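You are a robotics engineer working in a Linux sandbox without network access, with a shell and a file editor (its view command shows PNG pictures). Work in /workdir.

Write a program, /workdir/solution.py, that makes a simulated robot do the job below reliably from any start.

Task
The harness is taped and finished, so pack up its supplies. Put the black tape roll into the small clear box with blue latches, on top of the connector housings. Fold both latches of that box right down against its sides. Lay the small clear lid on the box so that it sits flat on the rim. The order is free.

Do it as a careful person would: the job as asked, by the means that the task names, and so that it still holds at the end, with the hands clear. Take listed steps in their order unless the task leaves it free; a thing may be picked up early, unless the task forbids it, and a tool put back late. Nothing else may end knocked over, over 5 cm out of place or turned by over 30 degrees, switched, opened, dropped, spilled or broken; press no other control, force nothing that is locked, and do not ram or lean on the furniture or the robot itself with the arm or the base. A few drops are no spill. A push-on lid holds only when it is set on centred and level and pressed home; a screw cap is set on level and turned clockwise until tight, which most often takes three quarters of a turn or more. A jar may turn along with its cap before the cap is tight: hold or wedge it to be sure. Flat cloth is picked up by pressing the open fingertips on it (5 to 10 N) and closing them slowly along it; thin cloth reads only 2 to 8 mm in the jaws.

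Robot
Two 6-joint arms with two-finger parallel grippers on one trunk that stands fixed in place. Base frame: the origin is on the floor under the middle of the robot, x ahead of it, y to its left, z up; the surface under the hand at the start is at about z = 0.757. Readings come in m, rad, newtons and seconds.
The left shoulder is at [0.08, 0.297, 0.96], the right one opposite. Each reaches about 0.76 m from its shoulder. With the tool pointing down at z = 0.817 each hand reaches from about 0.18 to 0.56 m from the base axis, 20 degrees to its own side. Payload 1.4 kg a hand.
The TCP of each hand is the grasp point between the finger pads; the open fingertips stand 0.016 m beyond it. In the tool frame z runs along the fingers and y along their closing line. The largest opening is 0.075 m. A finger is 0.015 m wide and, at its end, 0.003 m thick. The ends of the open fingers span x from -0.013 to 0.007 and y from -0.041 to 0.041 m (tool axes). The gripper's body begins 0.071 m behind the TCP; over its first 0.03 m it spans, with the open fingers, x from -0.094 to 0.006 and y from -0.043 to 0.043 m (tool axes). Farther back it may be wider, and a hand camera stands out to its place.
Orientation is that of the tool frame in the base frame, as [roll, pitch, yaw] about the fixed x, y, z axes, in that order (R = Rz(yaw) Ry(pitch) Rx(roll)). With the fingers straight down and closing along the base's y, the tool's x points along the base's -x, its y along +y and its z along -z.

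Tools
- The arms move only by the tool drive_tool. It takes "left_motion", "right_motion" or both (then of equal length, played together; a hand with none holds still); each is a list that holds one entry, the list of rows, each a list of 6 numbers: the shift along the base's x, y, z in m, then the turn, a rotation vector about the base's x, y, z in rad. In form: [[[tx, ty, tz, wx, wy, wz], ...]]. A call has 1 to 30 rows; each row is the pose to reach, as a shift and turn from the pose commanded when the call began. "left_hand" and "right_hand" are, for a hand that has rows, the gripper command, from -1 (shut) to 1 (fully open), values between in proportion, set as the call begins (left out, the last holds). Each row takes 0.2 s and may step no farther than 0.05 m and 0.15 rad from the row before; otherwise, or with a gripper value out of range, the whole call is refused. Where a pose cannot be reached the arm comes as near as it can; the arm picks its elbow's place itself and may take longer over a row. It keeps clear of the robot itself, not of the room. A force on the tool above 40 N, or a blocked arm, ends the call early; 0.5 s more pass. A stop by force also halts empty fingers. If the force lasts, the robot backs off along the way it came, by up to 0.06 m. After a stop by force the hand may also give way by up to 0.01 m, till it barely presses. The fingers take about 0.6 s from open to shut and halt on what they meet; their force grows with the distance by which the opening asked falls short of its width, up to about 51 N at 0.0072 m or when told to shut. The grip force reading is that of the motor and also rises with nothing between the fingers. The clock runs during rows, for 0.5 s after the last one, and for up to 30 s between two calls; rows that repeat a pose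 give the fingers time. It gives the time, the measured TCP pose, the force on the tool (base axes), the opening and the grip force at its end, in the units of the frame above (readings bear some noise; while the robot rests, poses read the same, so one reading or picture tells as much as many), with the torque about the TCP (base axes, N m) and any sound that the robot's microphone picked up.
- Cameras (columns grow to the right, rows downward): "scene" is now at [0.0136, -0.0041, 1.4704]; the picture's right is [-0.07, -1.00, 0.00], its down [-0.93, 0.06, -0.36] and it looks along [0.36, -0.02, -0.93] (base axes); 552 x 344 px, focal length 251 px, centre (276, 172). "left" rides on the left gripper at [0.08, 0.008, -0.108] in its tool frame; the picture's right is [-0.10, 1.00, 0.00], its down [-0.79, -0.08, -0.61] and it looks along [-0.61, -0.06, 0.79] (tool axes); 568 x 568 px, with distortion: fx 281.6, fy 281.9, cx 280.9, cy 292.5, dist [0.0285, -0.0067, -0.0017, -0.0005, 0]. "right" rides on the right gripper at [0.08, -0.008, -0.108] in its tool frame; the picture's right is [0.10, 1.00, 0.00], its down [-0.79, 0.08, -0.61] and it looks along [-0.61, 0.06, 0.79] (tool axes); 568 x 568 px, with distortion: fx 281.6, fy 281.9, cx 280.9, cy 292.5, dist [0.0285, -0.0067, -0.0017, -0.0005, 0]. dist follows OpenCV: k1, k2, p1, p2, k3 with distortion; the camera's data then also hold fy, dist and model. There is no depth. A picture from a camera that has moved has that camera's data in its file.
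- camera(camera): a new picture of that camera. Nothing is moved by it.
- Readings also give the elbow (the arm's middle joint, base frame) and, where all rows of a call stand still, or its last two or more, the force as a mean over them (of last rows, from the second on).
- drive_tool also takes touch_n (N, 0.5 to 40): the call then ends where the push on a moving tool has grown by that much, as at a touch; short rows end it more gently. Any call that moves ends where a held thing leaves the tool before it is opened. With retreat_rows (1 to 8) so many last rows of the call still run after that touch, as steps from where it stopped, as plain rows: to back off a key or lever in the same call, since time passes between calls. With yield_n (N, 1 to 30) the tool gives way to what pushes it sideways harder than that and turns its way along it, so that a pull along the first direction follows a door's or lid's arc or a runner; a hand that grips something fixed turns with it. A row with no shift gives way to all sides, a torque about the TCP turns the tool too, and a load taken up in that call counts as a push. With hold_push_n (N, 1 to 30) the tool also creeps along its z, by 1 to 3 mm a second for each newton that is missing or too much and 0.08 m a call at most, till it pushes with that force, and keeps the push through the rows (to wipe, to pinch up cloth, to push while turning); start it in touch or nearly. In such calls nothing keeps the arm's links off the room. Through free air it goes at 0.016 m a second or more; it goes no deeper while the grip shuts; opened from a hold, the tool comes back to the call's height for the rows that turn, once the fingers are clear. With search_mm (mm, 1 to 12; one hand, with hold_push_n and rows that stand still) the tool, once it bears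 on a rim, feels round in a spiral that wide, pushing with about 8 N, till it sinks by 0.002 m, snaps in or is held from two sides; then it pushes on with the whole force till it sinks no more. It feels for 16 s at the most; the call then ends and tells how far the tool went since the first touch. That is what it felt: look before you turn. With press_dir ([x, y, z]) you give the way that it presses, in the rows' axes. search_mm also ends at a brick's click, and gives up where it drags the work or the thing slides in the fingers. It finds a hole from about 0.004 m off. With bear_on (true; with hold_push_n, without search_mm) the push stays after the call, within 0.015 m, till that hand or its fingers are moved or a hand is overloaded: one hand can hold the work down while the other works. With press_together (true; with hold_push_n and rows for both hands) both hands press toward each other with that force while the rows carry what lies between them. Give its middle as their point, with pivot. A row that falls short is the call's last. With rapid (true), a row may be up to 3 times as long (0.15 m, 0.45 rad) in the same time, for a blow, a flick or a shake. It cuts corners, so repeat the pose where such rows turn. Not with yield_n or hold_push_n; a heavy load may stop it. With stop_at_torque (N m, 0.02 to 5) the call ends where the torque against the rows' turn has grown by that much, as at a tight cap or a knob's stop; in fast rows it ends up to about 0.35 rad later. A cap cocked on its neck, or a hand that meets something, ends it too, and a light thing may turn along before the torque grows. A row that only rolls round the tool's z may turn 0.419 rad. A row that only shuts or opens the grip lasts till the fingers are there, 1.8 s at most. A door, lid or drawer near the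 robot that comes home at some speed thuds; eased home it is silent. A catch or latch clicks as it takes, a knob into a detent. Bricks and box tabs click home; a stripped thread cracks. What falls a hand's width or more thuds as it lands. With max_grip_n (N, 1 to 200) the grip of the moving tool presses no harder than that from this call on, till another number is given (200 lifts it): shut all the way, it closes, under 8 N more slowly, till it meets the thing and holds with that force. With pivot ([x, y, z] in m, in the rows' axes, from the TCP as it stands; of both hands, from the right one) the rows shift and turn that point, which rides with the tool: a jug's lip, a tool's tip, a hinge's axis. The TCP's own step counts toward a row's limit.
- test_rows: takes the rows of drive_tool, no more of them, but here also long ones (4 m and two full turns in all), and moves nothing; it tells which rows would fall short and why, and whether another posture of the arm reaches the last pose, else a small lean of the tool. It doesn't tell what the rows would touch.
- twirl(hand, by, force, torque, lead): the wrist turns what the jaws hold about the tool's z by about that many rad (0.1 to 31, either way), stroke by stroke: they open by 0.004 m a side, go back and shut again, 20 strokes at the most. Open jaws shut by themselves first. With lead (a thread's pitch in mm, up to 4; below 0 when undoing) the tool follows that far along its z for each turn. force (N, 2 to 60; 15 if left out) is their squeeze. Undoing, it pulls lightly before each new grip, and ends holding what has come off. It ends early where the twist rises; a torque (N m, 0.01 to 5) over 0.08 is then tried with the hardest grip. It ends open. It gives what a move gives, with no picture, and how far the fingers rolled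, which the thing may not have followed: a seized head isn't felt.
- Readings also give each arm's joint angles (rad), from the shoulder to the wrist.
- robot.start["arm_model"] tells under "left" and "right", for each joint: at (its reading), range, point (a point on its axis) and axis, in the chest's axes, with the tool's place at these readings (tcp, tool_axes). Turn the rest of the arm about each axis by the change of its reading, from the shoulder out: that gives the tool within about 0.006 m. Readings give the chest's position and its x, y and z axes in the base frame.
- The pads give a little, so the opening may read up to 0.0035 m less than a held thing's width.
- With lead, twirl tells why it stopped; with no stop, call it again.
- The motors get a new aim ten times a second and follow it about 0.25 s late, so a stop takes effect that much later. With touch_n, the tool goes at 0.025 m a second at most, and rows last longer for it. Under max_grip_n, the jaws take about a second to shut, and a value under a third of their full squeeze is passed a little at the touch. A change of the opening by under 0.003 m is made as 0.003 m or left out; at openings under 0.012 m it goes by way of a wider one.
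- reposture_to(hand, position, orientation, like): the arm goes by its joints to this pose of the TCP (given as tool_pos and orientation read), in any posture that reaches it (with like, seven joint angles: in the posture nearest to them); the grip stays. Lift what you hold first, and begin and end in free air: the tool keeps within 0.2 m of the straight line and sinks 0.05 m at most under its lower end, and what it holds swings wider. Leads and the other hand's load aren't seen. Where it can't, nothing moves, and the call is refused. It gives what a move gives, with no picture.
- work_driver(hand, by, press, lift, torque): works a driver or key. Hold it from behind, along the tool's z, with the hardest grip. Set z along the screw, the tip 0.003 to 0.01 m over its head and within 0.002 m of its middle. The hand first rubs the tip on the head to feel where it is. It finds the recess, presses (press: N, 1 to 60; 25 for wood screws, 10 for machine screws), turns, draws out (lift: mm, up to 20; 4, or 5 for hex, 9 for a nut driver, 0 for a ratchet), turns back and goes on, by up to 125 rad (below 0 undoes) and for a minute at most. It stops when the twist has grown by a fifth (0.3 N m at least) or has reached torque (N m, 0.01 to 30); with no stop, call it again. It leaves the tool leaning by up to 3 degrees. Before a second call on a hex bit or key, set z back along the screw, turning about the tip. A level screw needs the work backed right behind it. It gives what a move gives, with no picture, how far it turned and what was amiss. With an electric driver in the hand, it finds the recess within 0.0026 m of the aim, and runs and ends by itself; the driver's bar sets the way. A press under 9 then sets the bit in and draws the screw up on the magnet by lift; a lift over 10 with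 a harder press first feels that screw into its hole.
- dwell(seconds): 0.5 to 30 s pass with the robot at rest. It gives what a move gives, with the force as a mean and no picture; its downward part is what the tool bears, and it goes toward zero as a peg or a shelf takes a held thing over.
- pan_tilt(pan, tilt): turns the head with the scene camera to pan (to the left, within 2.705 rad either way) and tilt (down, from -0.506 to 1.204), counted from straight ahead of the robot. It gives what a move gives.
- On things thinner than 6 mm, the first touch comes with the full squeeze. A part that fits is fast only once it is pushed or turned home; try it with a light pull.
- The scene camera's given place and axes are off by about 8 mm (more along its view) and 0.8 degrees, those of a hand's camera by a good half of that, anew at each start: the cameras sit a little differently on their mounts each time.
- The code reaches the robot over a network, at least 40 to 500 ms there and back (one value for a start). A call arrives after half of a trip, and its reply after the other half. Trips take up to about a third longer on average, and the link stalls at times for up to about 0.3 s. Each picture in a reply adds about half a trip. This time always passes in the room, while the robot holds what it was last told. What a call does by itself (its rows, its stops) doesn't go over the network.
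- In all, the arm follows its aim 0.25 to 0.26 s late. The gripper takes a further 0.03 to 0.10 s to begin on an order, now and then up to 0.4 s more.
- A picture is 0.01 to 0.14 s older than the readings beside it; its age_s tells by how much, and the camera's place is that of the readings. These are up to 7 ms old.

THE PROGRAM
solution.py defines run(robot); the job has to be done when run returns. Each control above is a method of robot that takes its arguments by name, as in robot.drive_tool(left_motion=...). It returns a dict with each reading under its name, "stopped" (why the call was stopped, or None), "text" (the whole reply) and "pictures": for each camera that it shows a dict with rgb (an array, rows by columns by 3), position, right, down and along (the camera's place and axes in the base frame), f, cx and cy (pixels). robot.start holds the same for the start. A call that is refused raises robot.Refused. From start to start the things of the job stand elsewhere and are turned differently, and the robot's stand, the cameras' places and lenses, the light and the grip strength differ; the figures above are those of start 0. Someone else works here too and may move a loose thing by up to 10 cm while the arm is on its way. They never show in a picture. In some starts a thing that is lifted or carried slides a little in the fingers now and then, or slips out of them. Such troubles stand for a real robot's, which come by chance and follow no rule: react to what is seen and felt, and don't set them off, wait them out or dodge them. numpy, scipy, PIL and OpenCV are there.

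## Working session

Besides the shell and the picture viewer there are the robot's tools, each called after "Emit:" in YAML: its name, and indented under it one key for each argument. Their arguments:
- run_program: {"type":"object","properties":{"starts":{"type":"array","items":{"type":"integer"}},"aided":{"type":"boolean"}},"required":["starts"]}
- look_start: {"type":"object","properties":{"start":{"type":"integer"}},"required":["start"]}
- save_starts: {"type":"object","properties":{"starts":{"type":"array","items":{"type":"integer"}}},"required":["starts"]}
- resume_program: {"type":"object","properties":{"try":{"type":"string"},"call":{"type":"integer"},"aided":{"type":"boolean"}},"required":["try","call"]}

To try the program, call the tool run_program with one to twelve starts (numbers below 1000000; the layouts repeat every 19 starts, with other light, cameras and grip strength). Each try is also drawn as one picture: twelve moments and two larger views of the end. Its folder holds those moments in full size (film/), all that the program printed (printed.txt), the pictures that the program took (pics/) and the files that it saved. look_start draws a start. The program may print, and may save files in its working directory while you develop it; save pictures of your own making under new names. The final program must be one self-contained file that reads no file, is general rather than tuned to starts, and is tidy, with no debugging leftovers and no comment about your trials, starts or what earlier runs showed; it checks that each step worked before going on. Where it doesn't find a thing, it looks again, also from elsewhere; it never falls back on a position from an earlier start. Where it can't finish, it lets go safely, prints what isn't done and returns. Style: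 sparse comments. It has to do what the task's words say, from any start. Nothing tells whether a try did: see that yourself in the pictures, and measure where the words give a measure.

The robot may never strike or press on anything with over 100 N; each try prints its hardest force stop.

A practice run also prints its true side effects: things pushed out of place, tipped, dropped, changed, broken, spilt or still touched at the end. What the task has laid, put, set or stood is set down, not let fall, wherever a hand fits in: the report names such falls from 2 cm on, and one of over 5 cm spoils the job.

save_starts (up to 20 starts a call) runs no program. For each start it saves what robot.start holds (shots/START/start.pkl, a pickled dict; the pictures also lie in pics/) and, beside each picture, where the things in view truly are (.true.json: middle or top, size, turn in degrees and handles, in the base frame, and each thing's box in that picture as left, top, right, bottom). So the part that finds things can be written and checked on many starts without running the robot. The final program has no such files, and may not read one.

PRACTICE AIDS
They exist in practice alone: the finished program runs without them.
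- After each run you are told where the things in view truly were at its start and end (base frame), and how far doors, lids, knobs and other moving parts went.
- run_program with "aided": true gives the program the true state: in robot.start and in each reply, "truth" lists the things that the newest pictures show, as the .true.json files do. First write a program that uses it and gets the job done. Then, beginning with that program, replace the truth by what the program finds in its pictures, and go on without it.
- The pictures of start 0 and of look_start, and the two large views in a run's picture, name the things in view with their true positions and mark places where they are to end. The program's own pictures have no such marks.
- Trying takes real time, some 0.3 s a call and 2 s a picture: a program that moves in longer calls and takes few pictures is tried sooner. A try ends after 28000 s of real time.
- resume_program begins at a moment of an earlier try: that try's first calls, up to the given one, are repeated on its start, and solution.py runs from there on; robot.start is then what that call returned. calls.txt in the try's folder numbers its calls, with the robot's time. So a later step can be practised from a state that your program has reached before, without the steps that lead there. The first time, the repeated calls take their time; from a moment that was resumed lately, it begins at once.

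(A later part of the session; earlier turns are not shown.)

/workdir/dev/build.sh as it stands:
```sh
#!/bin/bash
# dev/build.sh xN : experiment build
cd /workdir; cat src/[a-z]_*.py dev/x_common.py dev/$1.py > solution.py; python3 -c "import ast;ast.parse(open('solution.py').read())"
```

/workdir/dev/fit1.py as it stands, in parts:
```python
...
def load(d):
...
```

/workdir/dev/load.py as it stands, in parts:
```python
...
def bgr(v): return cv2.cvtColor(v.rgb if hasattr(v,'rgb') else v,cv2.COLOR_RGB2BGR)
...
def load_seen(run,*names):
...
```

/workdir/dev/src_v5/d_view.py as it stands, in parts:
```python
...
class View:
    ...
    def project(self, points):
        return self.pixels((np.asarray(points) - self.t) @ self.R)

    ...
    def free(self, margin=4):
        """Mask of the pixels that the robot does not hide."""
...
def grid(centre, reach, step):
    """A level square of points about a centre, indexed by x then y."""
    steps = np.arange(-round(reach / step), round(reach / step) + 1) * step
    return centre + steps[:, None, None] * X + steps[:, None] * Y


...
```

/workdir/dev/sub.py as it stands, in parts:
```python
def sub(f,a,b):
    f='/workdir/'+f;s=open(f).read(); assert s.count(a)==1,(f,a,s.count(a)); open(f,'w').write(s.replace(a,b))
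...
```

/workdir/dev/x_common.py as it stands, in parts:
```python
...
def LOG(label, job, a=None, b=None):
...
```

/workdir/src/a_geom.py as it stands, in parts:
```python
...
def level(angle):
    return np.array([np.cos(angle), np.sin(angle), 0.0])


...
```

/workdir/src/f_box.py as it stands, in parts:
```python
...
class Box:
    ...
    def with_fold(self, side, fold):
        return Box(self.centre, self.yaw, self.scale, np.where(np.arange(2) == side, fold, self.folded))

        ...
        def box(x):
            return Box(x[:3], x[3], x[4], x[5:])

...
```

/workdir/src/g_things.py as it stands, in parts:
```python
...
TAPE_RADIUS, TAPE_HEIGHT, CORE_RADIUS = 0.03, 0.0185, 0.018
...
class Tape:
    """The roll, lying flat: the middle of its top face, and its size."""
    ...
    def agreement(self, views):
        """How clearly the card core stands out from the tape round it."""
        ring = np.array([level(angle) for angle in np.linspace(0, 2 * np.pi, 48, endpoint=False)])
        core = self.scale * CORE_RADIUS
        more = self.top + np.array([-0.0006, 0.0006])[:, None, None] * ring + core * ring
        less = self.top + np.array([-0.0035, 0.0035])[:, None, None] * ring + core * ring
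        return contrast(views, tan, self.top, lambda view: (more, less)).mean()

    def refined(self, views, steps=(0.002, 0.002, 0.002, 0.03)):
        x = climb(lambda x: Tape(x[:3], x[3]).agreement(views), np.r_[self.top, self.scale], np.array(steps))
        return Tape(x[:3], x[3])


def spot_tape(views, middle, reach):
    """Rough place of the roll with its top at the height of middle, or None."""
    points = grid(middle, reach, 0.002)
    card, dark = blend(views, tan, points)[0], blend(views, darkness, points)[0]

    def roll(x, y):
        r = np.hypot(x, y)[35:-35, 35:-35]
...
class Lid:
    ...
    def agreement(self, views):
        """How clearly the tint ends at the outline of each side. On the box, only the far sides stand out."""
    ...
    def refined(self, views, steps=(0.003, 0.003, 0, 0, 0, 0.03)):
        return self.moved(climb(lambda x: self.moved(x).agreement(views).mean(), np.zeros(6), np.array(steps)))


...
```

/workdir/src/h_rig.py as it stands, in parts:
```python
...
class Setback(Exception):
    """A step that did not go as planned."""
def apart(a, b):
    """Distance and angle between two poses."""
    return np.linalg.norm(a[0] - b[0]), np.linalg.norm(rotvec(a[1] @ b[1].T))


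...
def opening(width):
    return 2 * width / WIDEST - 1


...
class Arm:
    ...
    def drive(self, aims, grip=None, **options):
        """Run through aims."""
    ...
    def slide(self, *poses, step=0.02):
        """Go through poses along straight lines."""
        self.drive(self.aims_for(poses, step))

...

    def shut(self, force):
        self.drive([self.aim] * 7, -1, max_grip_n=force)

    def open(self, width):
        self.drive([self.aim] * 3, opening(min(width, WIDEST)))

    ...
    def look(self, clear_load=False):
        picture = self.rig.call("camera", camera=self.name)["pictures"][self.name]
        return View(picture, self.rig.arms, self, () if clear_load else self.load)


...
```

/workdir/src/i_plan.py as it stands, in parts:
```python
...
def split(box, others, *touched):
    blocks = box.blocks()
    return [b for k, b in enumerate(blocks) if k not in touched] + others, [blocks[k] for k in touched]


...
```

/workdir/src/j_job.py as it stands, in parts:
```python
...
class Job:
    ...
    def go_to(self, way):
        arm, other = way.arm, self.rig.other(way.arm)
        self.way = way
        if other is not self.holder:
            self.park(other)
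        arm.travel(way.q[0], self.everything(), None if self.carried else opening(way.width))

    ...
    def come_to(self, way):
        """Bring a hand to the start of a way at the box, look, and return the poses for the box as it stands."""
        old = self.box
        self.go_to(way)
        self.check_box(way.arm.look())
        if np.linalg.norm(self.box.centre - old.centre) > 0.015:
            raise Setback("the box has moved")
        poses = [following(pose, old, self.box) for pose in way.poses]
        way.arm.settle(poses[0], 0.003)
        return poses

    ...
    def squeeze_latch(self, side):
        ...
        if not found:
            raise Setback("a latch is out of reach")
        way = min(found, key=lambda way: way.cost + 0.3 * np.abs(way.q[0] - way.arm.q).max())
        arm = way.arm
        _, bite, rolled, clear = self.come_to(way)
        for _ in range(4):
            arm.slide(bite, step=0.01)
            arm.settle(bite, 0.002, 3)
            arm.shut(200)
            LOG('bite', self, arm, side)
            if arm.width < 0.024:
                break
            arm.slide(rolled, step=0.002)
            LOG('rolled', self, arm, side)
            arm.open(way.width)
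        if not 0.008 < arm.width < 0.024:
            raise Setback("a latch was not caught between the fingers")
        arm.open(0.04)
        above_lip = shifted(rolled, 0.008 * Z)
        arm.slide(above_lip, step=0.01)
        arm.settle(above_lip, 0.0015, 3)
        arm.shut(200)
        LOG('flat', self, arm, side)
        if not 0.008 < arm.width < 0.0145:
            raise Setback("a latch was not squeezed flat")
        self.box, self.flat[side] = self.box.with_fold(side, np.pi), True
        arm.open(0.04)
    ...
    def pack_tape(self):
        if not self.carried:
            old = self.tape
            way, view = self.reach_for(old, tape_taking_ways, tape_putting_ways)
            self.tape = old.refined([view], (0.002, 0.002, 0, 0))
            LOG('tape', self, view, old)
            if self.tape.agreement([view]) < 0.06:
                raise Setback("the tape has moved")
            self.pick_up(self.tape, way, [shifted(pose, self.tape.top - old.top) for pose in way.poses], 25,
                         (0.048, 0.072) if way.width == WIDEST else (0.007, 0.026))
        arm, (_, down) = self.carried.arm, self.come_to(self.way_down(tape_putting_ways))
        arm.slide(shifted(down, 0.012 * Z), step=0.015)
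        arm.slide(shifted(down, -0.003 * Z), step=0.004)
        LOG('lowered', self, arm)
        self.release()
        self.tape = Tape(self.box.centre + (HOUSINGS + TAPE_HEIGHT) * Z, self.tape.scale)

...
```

```bash
cd /workdir && cat dev/load.py dev/t42.py dev/sub.py; cat src/d_view.py
```

```text
import sys,pickle,glob,time
exec(''.join(open(f).read() for f in sorted(glob.glob('/workdir/src/[a-z]_*.py')))+open('/workdir/dev/x_common.py').read())
sys.path.insert(0,'/workdir/dev');from mont import mont
np.set_printoptions(precision=1,suppress=True,linewidth=190)
def load_run(f):
    D=pickle.load(open(f,'rb'));ch={h:Chain(D['model']['arm_model'][h],np.array(D['model']['chest position'])) for h in HANDS}
    for h,a in zip(HANDS,D['arms']):ch[h].error=np.r_[a[0],np.zeros(len(ERROR_MEAN)-len(a[0]))]
    return D,ch,undump_views(D['views'],ch)
def bgr(v): return cv2.cvtColor(v.rgb if hasattr(v,'rgb') else v,cv2.COLOR_RGB2BGR)
def load_cal(s):
    D,ch,V=load_run(f'/workdir/cal/{s}.pkl');b=Box(None,0);b.__dict__.update(D['box']);return D,ch,V[:-1],V[-1],b
def topview(views,centre,reach,step,gain=170):
    im,cnt=blend(views,relative,grid(centre,reach,step));return np.ascontiguousarray(np.clip(im*gain,0,255).astype(np.uint8)[::-1,::-1,::-1])
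def toppx(p,centre,reach,step):
    n=round(reach/step);return (int(round(n-(p[1]-centre[1])/step)),int(round(n-(p[0]-centre[0])/step)))
def true_place(D,box,name):
    T=D['truth'];b=T['small parts box'];off=box.centre-np.r_[b['centre'][:2],b['foot_top_z'][0]]
    t=T[name];return np.r_[t['centre'][:2]+off[:2],D['table']],t
def crop(v,p,r=60,k=2.5):
    u,w=v.project(p);
    if not(0<u<v.rgb.shape[1] and 0<w<v.rgb.shape[0]):return None
    M=np.array([[k,0,k*(r-u)],[0,k,k*(r-w)]]);return cv2.warpAffine(bgr(v),M,(int(2*r*k),)*2,flags=cv2.INTER_CUBIC)
def load_seen(run,*names):
    out=[]
    for n in names:
        if not os.path.exists(f'/workdir/runs/{run}/{n}_seen.pkl'): continue
        D=pickle.load(open(f'/workdir/runs/{run}/{n}.pkl','rb'));ch={h:Chain(D['model']['arm_model'][h],np.array(D['model']['chest position'])) for h in HANDS}
        for h,a in zip(HANDS,D['arms']):ch[h].error=a[0]
        for label,v,T,S in pickle.load(open(f'/workdir/runs/{run}/{n}_seen.pkl','rb')):
            O={}
            for k,c in (('box',Box),('tape',Tape),('lid',Lid)):
                if k in S: O[k]=c.__new__(c);O[k].on_box=False;O[k].__dict__.update(S[k])
            out.append((label,undump_views([v],ch)[0],T,O,D))
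    return out
def true_lid(T,box):
    b,t=T['small parts box'],T['small box lid'];c=np.array(t['centre'])-[0,0,0.01]-np.r_[b['centre'][:2],b['foot_top_z'][0]]+box.centre
    return Lid(c,rot(np.radians(t['yaw'])*Z))
def draw_lid(im,v,l,col):
    for h in (0,LID_HEIGHT):
        P=l.centre+np.array([[1,1,1],[-1,1,1],[-1,-1,1],[1,-1,1]])*np.r_[LID_HALF,h]@l.axes.T
        cv2.polylines(im,[np.round(v.project(P)*8).astype(np.int32)],True,col,1,cv2.LINE_AA,3)
def draw_box(im,v,b,col):
    for s in (0,1):
        uv=v.project(b.latch(s));uv=uv[uv[:,0]>-5000]
        if len(uv)>2: cv2.polylines(im,[cv2.convexHull(np.round(uv*8).astype(np.int32))],True,col,1,cv2.LINE_AA,3)
def true_box(T,D,like):
    b=T['small parts box'];TRUTH.update(T)
    return Box(np.r_[b['centre'][:2],D['table0']]+D['off'],like.yaw+wrap(np.radians(b['yaw'])-like.yaw,np.pi),like.scale,np.radians(true_folds(like)))
exec(open('/workdir/dev/load.py').read())
for run,ns in (('033_start0',range(4,16)),('033_start1',range(8,16))):
  for n in ns:
    S=[s for s in load_seen(run,'obs%d'%n) if s[0]=='obs']
    if not S: continue
    V=[s[1] for s in S];T=S[-1][2];D=S[0][4]
    box=Box(None,0);box.__dict__.update(D['job']['box'][1])
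    tl=true_lid(T,box);tl.on_box=True
    t=time.time();l=spot_lid_on_box(V,box).refined(V)
    print(run,n,len(V),'true',((tl.centre-box.rim())@rot(box.yaw*Z)*1e3).round(),tl.agreement(V)*1e3,'err',((l.centre-tl.centre)@rot(box.yaw*Z)*1e3),np.degrees(wrap(heading(l.axes[:,0])-heading(tl.axes[:,0]),np.pi)).round(1),l.agreement(V)*1e3,l.fits(V),round(time.time()-t,1))
def sub(f,a,b):
    f='/workdir/'+f;s=open(f).read(); assert s.count(a)==1,(f,a,s.count(a)); open(f,'w').write(s.replace(a,b))
def cut(f,a,b,new):
    f='/workdir/'+f;s=open(f).read(); i=s.index(a); j=s.index(b,i) if b else len(s); open(f,'w').write(s[:i]+new+s[j:])


# ---------------------------------------------------------------- pictures

class View:
    """One picture with its camera. A hand camera's pose is corrected by its arm's errors."""

    def __init__(self, picture, arms, arm=None, load=()):
        self.rgb = np.ascontiguousarray(picture["rgb"])
        self.f = np.array([picture["f"], picture.get("fy", picture["f"])], float)
        self.centre = np.array([picture["cx"], picture["cy"]], float) - 0.5
        self.dist = np.array(picture.get("dist", np.zeros(5)), float)
        self.read_t = np.array(picture["position"], float)
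        self.read_R = square_up(np.c_[picture["right"], picture["down"], picture["along"]])
        self.postures = [(a.chain, a.q, a.width) for a in arms]
        self.chain, self.load = arm and arm.chain, load
        if arm:
            self.q, self.slack, self.tool_pose, self.width = arm.q, arm.slack, arm.read, arm.width
        self.t, self.R = self.predicted()[:2]
        self.cache = {}

    def mounted(self):
        e = self.chain.error
        return self.read_t + self.tool_pose[1] @ e[MOUNT_SHIFT], self.read_R @ rot(e[MOUNT_TURN])

    def predicted(self):
        """The camera's pose by the arm's errors, and its derivative (turn, shift) by them."""
        if self.chain is None:
            return self.read_t, self.read_R, None
        t, R, points, axes = self.chain.carry(self.q, self.slack, *self.mounted())
        joint = np.r_[axes.T, np.cross(axes, t - points).T]
        J = np.zeros((6, len(ERROR_MEAN)))
        J[:, OFFSET], J[:, SAG], J[:, PLAY] = joint, joint * self.chain.gravity(self.q), joint * self.slack
        J[:3, MOUNT_TURN], J[3:, MOUNT_SHIFT], J[3:, FOOT_SHIFT] = R, self.tool_pose[1], np.eye(3)
        return t, R, J

    def pixels(self, local):
        """Pixels of points in the camera's frame; far outside the picture for what it cannot see."""
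        depth = np.maximum(local[..., 2], 1e-3)
        x, y = local[..., 0] / depth, local[..., 1] / depth
        r2 = np.minimum(x * x + y * y, 4.0)
        k1, k2, p1, p2, k3 = self.dist
        radial = 1 + r2 * (k1 + r2 * (k2 + r2 * k3))
        u = x * radial + 2 * p1 * x * y + p2 * (r2 + 2 * x * x)
        v = y * radial + 2 * p2 * x * y + p1 * (r2 + 2 * y * y)
        uv = np.stack([u, v], -1) * self.f + self.centre
        return np.where((r2 < 4.0)[..., None] & (local[..., 2:] > 0.01), uv, -1e4)

    def project(self, points):
        return self.pixels((np.asarray(points) - self.t) @ self.R)

    def project_tool(self, points):
        """Pixels of points given in the frame of the camera's own tool."""
        (p, R), (t, axes) = self.tool_pose, self.mounted()
        return self.pixels((p + points @ R.T - t) @ axes)

    def normalised(self, uv):
        K = np.array([[self.f[0], 0, self.centre[0]], [0, self.f[1], self.centre[1]], [0, 0, 1]])
        return cv2.undistortPoints(np.asarray(uv, float).reshape(-1, 1, 2), K, self.dist).reshape(-1, 2)

    def rays(self, uv):
        xy = self.normalised(uv)
        return unit(np.c_[xy, np.ones(len(xy))] @ self.R.T)

    def on_plane(self, uv, z):
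        rays = self.rays(uv)
        return self.t + rays * ((z - self.t[2]) / np.minimum(rays[:, 2], -1e-3))[:, None]

    def free(self, margin=4):
        """Mask of the pixels that the robot does not hide."""
        hidden = np.zeros(self.rgb.shape[:2], np.uint8)
        if self.chain:
            for side in (-1, 1):
                sections = [[[x, side * (self.width / 2 + y), z] for x in (edge, 0.006) for y in (0, t)]
                            for z, edge, t in np.r_[FINGER, [[-0.07, -0.092, 0.024]]]]
                for pair in zip(sections, sections[1:]):
                    fill_hull(hidden, self.project_tool(np.concatenate(pair)))
            rail = itertools.product((-0.094, 0.007), (-0.042, 0.042), (-0.064, -0.11))
            fill_hull(hidden, self.project_tool(np.array(list(rail))))
            hidden[-60:] = 1
            for ball in self.load:
                fill_hull(hidden, self.project_tool(ball[:3] + ball[3] * BALL))
        for chain, q, width in self.postures:
            centres, radii = arm_balls(chain, q, width)
            first = len(radii) - UPPER_ARM if chain is self.chain else 0
            for centre, radius in zip(centres[first:], radii[first:]):
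                fill_hull(hidden, self.project(centre + (radius + 0.004) * BALL))
        return cv2.dilate(hidden, cv2.getStructuringElement(cv2.MORPH_ELLIPSE, (2 * margin + 1,) * 2)) == 0

    def layer(self, measure):
        """An image made by measure(view), NaN where the robot is in the way."""
        if measure not in self.cache:
            if "free" not in self.cache:
                self.cache["free"] = self.free()
            self.cache[measure] = measure(self).astype(np.float32)
            self.cache[measure][~self.cache["free"]] = np.nan
        return self.cache[measure]

    def sample(self, measure, points):
        """Values of a layer at a two-dimensional array of points; NaN where they are not seen."""
        uv = self.project(points).astype(np.float32)
        return cv2.remap(self.layer(measure), uv, None, cv2.INTER_LINEAR, borderValue=(np.nan,) * 4)


BALL = unit([v for v in itertools.product((-1, 0, 1), repeat=3) if any(v)])


def fill_hull(image, pixels):
    pixels = pixels[pixels[:, 0] > -5000]
    if len(pixels) > 2:
        cv2.fillConvexPoly(image, cv2.convexHull(np.round(pixels).astype(np.int32)), 1)


def grid(centre, reach, step):
    """A level square of points about a centre, indexed by x then y."""
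    steps = np.arange(-round(reach / step), round(reach / step) + 1) * step
    return centre + steps[:, None, None] * X + steps[:, None] * Y


def blend(views, measure, points):
    """Mean of a layer over the views that see each point, near ones counting more, and how many do."""
    total = weight = count = 0
    for view in views:
        values = view.sample(measure, points)
        seen = np.isfinite(values)
        near = (view.t[2] - points[..., 2]) / np.linalg.norm(points - view.t, axis=-1) ** 3
        near = near.reshape(near.shape + (1,) * (values.ndim - 2)) * seen
        total, weight, count = total + np.nan_to_num(values) * near, weight + near, count + seen
    return total / np.maximum(weight, 1e-9), count
```

```bash
cd /workdir && for d in runs/038_* runs/042_*; do echo "$d: $(grep -h '^bite' $d/log.txt | sed 's/.*tilt //' | tr '\n' ' ') | $(grep -h '^lowered' -A2 $d/log.txt | grep 'true tape' | sed 's/.*true tape/tape/; s/lid.*//')"; done
```

```text
runs/038_start2: 1 4  | tape -3 2 z 22 yaw 68 tilt 0  
runs/038_start3: 11  | 
runs/038_start4: 9 4 5  | tape -4 -1 z 23 yaw 52 tilt 0  
runs/038_start5: 1 2  | tape -1 0 z 22 yaw 70 tilt 0  
runs/038_start6: 0 1  | tape 1 1 z 23 yaw -17 tilt 0  
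runs/038_start7: 8 2  | tape 0 -1 z 23 yaw 77 tilt 0  
runs/042_start10: 3 1  | tape -5 3 z 23 yaw 73 tilt 0  
runs/042_start11: 4 1  | tape -3 5 z 24 yaw -27 tilt 0  
runs/042_start12: 10 1  | tape 6 -6 z 23 yaw 42 tilt 0  
runs/042_start3: 13 0 7  | tape -2 -5 z 30 yaw -46 tilt 13  
runs/042_start8: 6 12 1  | tape -9 -6 z 28 yaw 78 tilt 11  
runs/042_start9: 3 3  | tape -1 0 z 24 yaw 87 tilt 0  
```

```bash
cd /workdir && export OMP_NUM_THREADS=1 OPENBLAS_NUM_THREADS=1; cat dev/mont.py; cat > dev/t48.py <<'E'
exec(open('/workdir/dev/load.py').read())
ims=[]
for run,ns in (('042_start12',(3,4,5,7)),('042_start8',(7,8))):
  for label,v,T,O,D in load_seen(run,*['obs%d'%n for n in ns]):
    if label=='tape':
        im=bgr(v).copy();t=O['tape']
        ring=t.top+CORE_RADIUS*np.array([level(a) for a in np.linspace(0,6.28,12)])
        for p in v.project(ring): cv2.circle(im,tuple(np.round(p).astype(int)),1,(0,0,255),-1)
        f=v.free(); im[~f]=(im[~f]*0.7+[0,40,0]).astype(np.uint8)
        ims.append(im)
cv2.imwrite('/workdir/dev/a.png',np.vstack([np.hstack(ims[:3]),np.hstack(ims[3:6])]))
E
python3 dev/t48.py
```

```text
import sys,cv2,numpy as np
def mont(files,out,cols,scale=1.0,crop=None,label=True):
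    ims=[]
    for f in files:
        im=cv2.imread(f) if isinstance(f,str) else f
        if crop: im=im[crop[1]:crop[3],crop[0]:crop[2]]
        im=cv2.resize(im,None,fx=scale,fy=scale,interpolation=cv2.INTER_CUBIC if scale>1 else cv2.INTER_AREA)
        if label and isinstance(f,str): cv2.putText(im,f[-32:],(3,12),0,0.4,(0,255,255),1)
        ims.append(im)
    h=max(i.shape[0] for i in ims);w=max(i.shape[1] for i in ims)
    rows=(len(ims)+cols-1)//cols
    M=np.zeros((rows*h,cols*w,3),np.uint8)
    for k,i in enumerate(ims): M[k//cols*h:k//cols*h+i.shape[0],k%cols*w:k%cols*w+i.shape[1]]=i
    cv2.imwrite(out,M)
if __name__=='__main__':
    mont(sys.argv[4:],sys.argv[1],int(sys.argv[2]),float(sys.argv[3]))
```

View /workdir/dev/a.png

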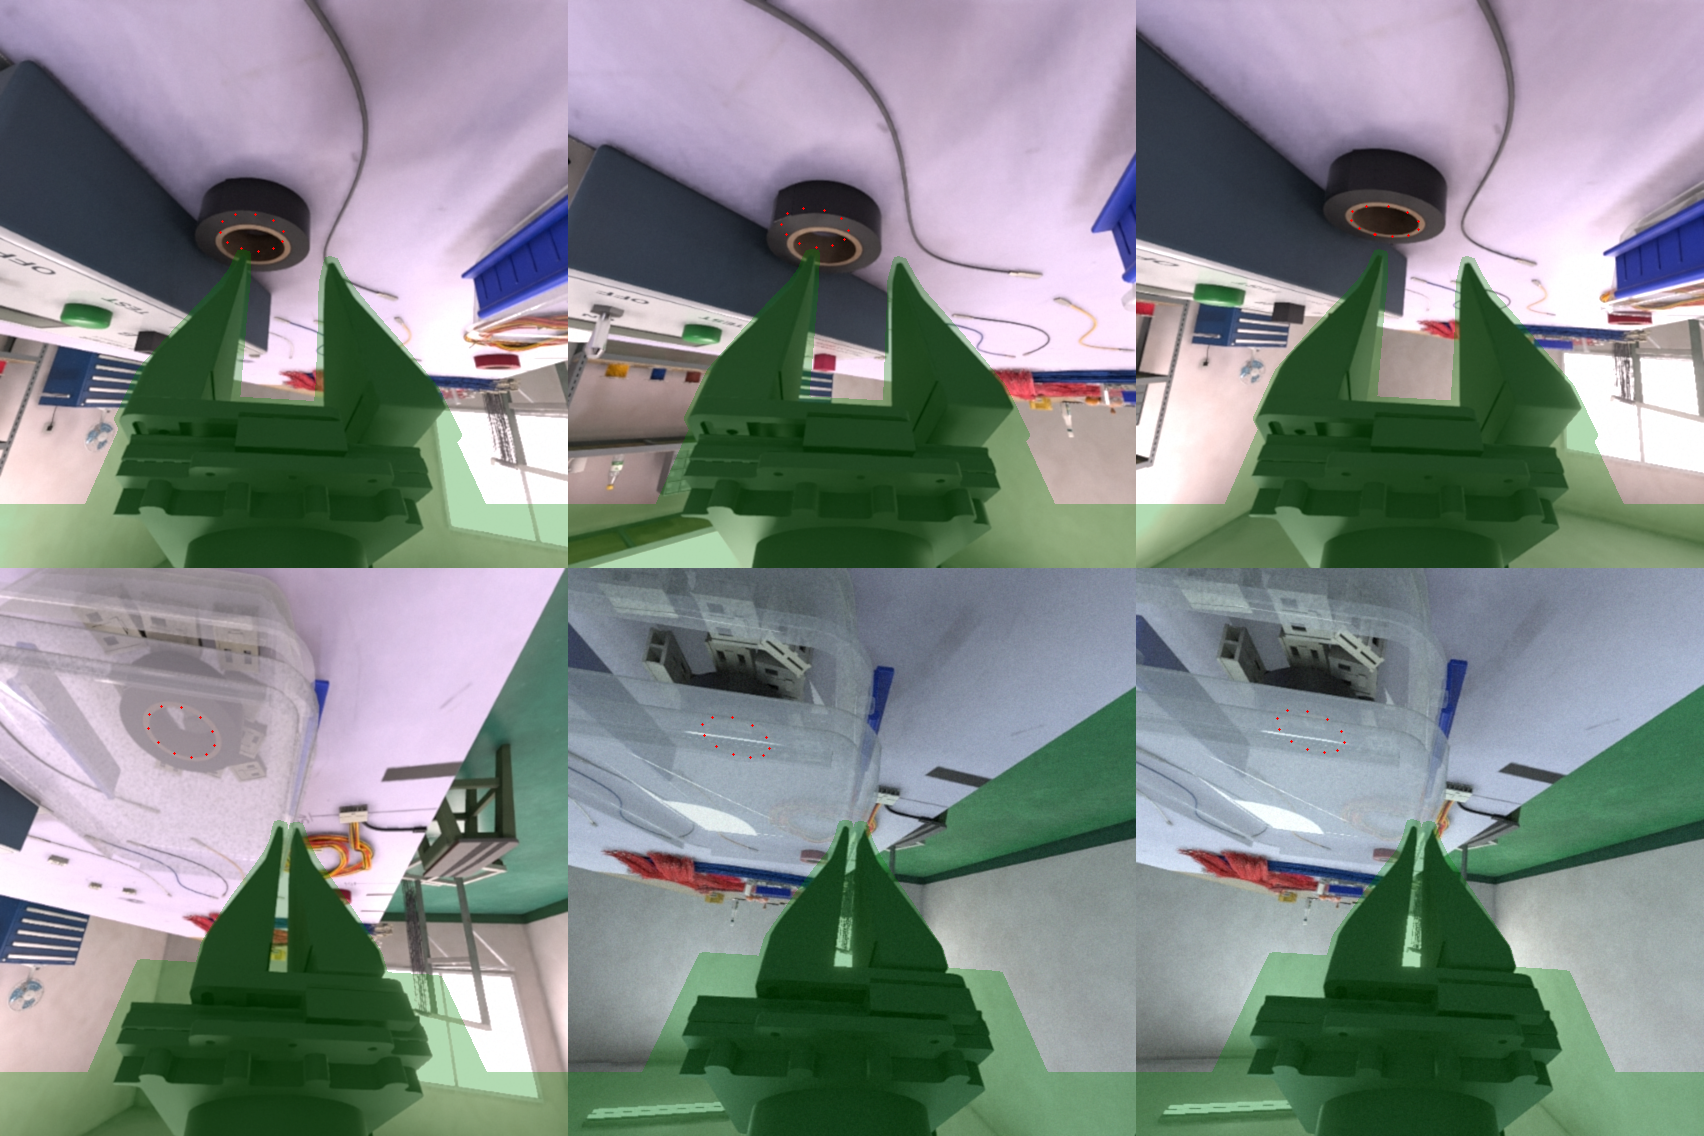

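```bash
cd /workdir && export OMP_NUM_THREADS=1 OPENBLAS_NUM_THREADS=1; cp -r src dev/src_v6; cat > dev/e6.py <<'E'
exec(open('/workdir/dev/sub.py').read())
sub('src/h_rig.py','''    def shut(self, force):
        self.drive([self.aim] * 7, -1, max_grip_n=force)
''','''    def shut(self, force, width=0.0):
        self.drive([self.aim] * 7, opening(width), max_grip_n=force)
''')
sub('src/j_job.py','''            arm.shut(200)
            LOG('bite',''','''            arm.shut(100, 0.0145)
            LOG('bite',''')
sub('src/j_job.py','''        arm.open(0.04)
        above_lip''','''        self.box = self.box.with_fold(side, max(self.box.folded[side], 2.9))
        arm.open(0.04)
        above_lip''')
sub('src/j_job.py','''        arm.shut(200)
        LOG('flat',''','''        arm.shut(100)
        LOG('flat',''')
sub('src/j_job.py','''        if not 0.008 < arm.width < 0.024:
            raise Setback("a latch was not caught between the fingers")
''','''        else:
            raise Setback("a latch does not give way")
''')
sub('src/g_things.py','''        return Tape(x[:3], x[3])

''','''        return Tape(x[:3], x[3])

    def nearby(self, view, reach):
        """The roll as one view has it, within a reach of where it is expected."""
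        tops = grid(self.top, reach, 0.0015).reshape(-1, 3)
        best = max((Tape(top, self.scale) for top in tops), key=lambda tape: tape.agreement([view]))
        return best.refined([view], (0.001, 0.001, 0, 0))

''')
sub('src/j_job.py','''old.refined([view], (0.002, 0.002, 0, 0))''','''old.nearby(view, 0.012)''')
sub('src/j_job.py','''        self.go_to(way)
        view = arm.look(clear_load=True)
        seen = self.tape.refined([view], (0.002, 0.002, 0, 0))
        LOG('tape', self, view, seen)
        if seen.agreement([view]) < 0.03 or np.linalg.norm(seen.top - self.tape.top) > 0.006:
            raise Setback("the box has moved")
''','''        if apart(arm.pose, way.poses[0])[0] > 0.025:
            self.go_to(way)
            view = arm.look(clear_load=True)
            LOG('tape', self, view, self.tape.nearby(view, 0.0045))
            if self.tape.nearby(view, 0.0045).agreement([view]) < 0.03:
                return  # the box cannot be made out through the lid: the other hand has to look first
        arm.slide(way.poses[0], step=0.005)
''')
E
python3 dev/e6.py; cat > dev/t49.py <<'E'
exec(open('/workdir/dev/load.py').read())
for run in sorted(glob.glob('/workdir/runs/038_*')+glob.glob('/workdir/runs/042_*')):
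  run=run.split('/')[-1];k=0
  for label,v,T,O,D in load_seen(run,*['obs%d'%n for n in range(1,16)]):
    if label=='tape' and k<5:
        k+=1
        c=np.array(T['insulating tape']['centre'])+D['off']+[0,0,0.009]
        t=Tape(c,O['tape'].scale);t0=time.time();n=t.nearby(v,0.012)
        far=[Tape(c+0.05*level(a),t.scale).nearby(v,0.012).agreement([v]) for a in (0,1.5,3,4.5)]
        print(run,'inbox' if c[2]-D['job']['table']>0.028 else 'table',((n.top-c)*1e3).round(),round(n.agreement([v]),3),np.round(np.array(far)*1e3))
E
python3 dev/t49.py
```

```text
038_start2 table [0. 1. 0.] 0.297 [14.  9.  8. 10.]
038_start2 inbox [-0. -2.  0.] 0.066 [12. 16. 23. 21.]
038_start2 inbox [-1. -0.  0.] 0.069 [13. 15. 24. 22.]
038_start4 table [0. 1. 0.] 0.311 [ 7. 13. 36.  8.]
038_start4 table [ 1. -0.  0.] 0.3 [12.  9.  5. 15.]
038_start4 inbox [ 2. -1.  0.] 0.051 [11.  3. 17. 29.]
038_start4 inbox [0. 2. 0.] 0.074 [11. 28. 24. 16.]
038_start5 table [-3. -1.  0.] 0.272 [7. 9. 8. 8.]
038_start5 inbox [ 0. -0.  0.] 0.07 [10.  9. 18. 28.]
038_start5 inbox [-1.  0.  0.] 0.078 [16. 18. 16.  9.]
038_start6 table [ 1. -0.  0.] 0.374 [49.  7.  4. 43.]
038_start6 inbox [-0. -1.  0.] 0.109 [12.  7. 16. 29.]
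038_start6 inbox [-1. -0.  0.] 0.1 [10. 11. 25. 27.]
038_start7 table [-0. -1.  0.] 0.344 [ 8.  7. 22. 32.]
038_start7 inbox [-1.  0.  0.] 0.083 [11.  9. 19. 32.]
038_start7 inbox [-1. -0.  0.] 0.07 [ 7. 11. 23. 29.]
042_start10 table [-5. -4.  0.] 0.144 [15.  7. 21. 23.]
042_start10 inbox [0. 1. 0.] 0.08 [13. 14.  8. 22.]
042_start10 inbox [-0.  0.  0.] 0.088 [15. 18. 25.  9.]
042_start11 table [-2.  1.  0.] 0.324 [ 5. 34. 45. 39.]
042_start11 inbox [-1.  1.  0.] 0.12 [13. 19. 23. 20.]
042_start12 table [11.  6.  0.] 0.189 [10. 25.  8.  3.]
042_start12 table [6. 4. 0.] 0.01 [16. 24. 10.  3.]
042_start12 table [-5. -2.  0.] 0.088 [ 5. 12. 23. 15.]
042_start12 inbox [3. 2. 0.] 0.052 [ 7.  8. 10. 10.]
042_start12 inbox [2. 1. 0.] 0.078 [11. 24. 16. 11.]
042_start3 table [-2.  1.  0.] 0.236 [ 6. 27. 27. 22.]
042_start3 inbox [-2. -0.  0.] 0.068 [10. 15. 23. 25.]
042_start3 inbox [-1.  1.  0.] 0.054 [11. 10. 20. 22.]
042_start8 table [-4.  1.  0.] 0.194 [17. 15. 23. 11.]
042_start8 table [-2. -1.  0.] 0.214 [28.  9. 11. 10.]
042_start8 inbox [11.  9.  0.] 0.018 [13.  5. 17. 18.]
042_start8 inbox [-10. -12.   0.] 0.023 [12.  6. 18. 22.]
042_start8 inbox [-11. -11.   0.] 0.022 [15.  7. 17. 21.]
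042_start9 table [-2. -1.  0.] 0.281 [ 8. 14. 29. 29.]
042_start9 inbox [ 0. -1.  0.] 0.079 [ 8. 11. 14. 26.]
042_start9 inbox [0. 0. 0.] 0.076 [10. 14. 19. 29.]
```

```bash
cd /workdir && export OMP_NUM_THREADS=1 OPENBLAS_NUM_THREADS=1; cat > dev/e6.py <<'E'
exec(open('/workdir/dev/sub.py').read())
sub('src/g_things.py','''tops = grid(self.top, reach, 0.0015).reshape(-1, 3)''','''tops = self.top + grid(np.zeros(3), reach, 0.0015).reshape(-1, 3) @ view.R.T''')
E
python3 dev/e6.py; python3 dev/t49.py | grep table; bash dev/build.sh x14
```

```text
038_start2 table [0. 1. 0.] 0.297 [25. 27. 30. 27.]
038_start4 table [-0.  1.  0.] 0.308 [26. 14. 53. 36.]
038_start4 table [ 1. -0.  0.] 0.3 [35. 29. 27. 31.]
038_start5 table [-1. -1. -1.] 0.286 [22. 28. 30. 28.]
038_start6 table [ 0. -0.  1.] 0.373 [50. 37. 35. 40.]
038_start7 table [-0. -1.  0.] 0.344 [32. 10. 39.  9.]
042_start10 table [-2.  0. -3.] 0.208 [21. 22. 20. 23.]
042_start11 table [-1.  0. -1.] 0.336 [34. 36. 37. 36.]
042_start12 table [1. 2. 7.] 0.141 [11. 25. 26. 16.]
042_start12 table [ 3.  5. 10.] 0.149 [16. 23.  9.  3.]
042_start12 table [-0.  0. -3.] 0.144 [10. 20. 24. 16.]
042_start3 table [ 0. -0. -1.] 0.253 [30. 25. 31. 25.]
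042_start8 table [-1.  2. -2.] 0.22 [19. 27. 21. 22.]
042_start8 table [-2. -0. -0.] 0.215 [42. 20. 12. 21.]
042_start9 table [-1. -0. -1.] 0.282 [24. 31. 27. 26.]
```

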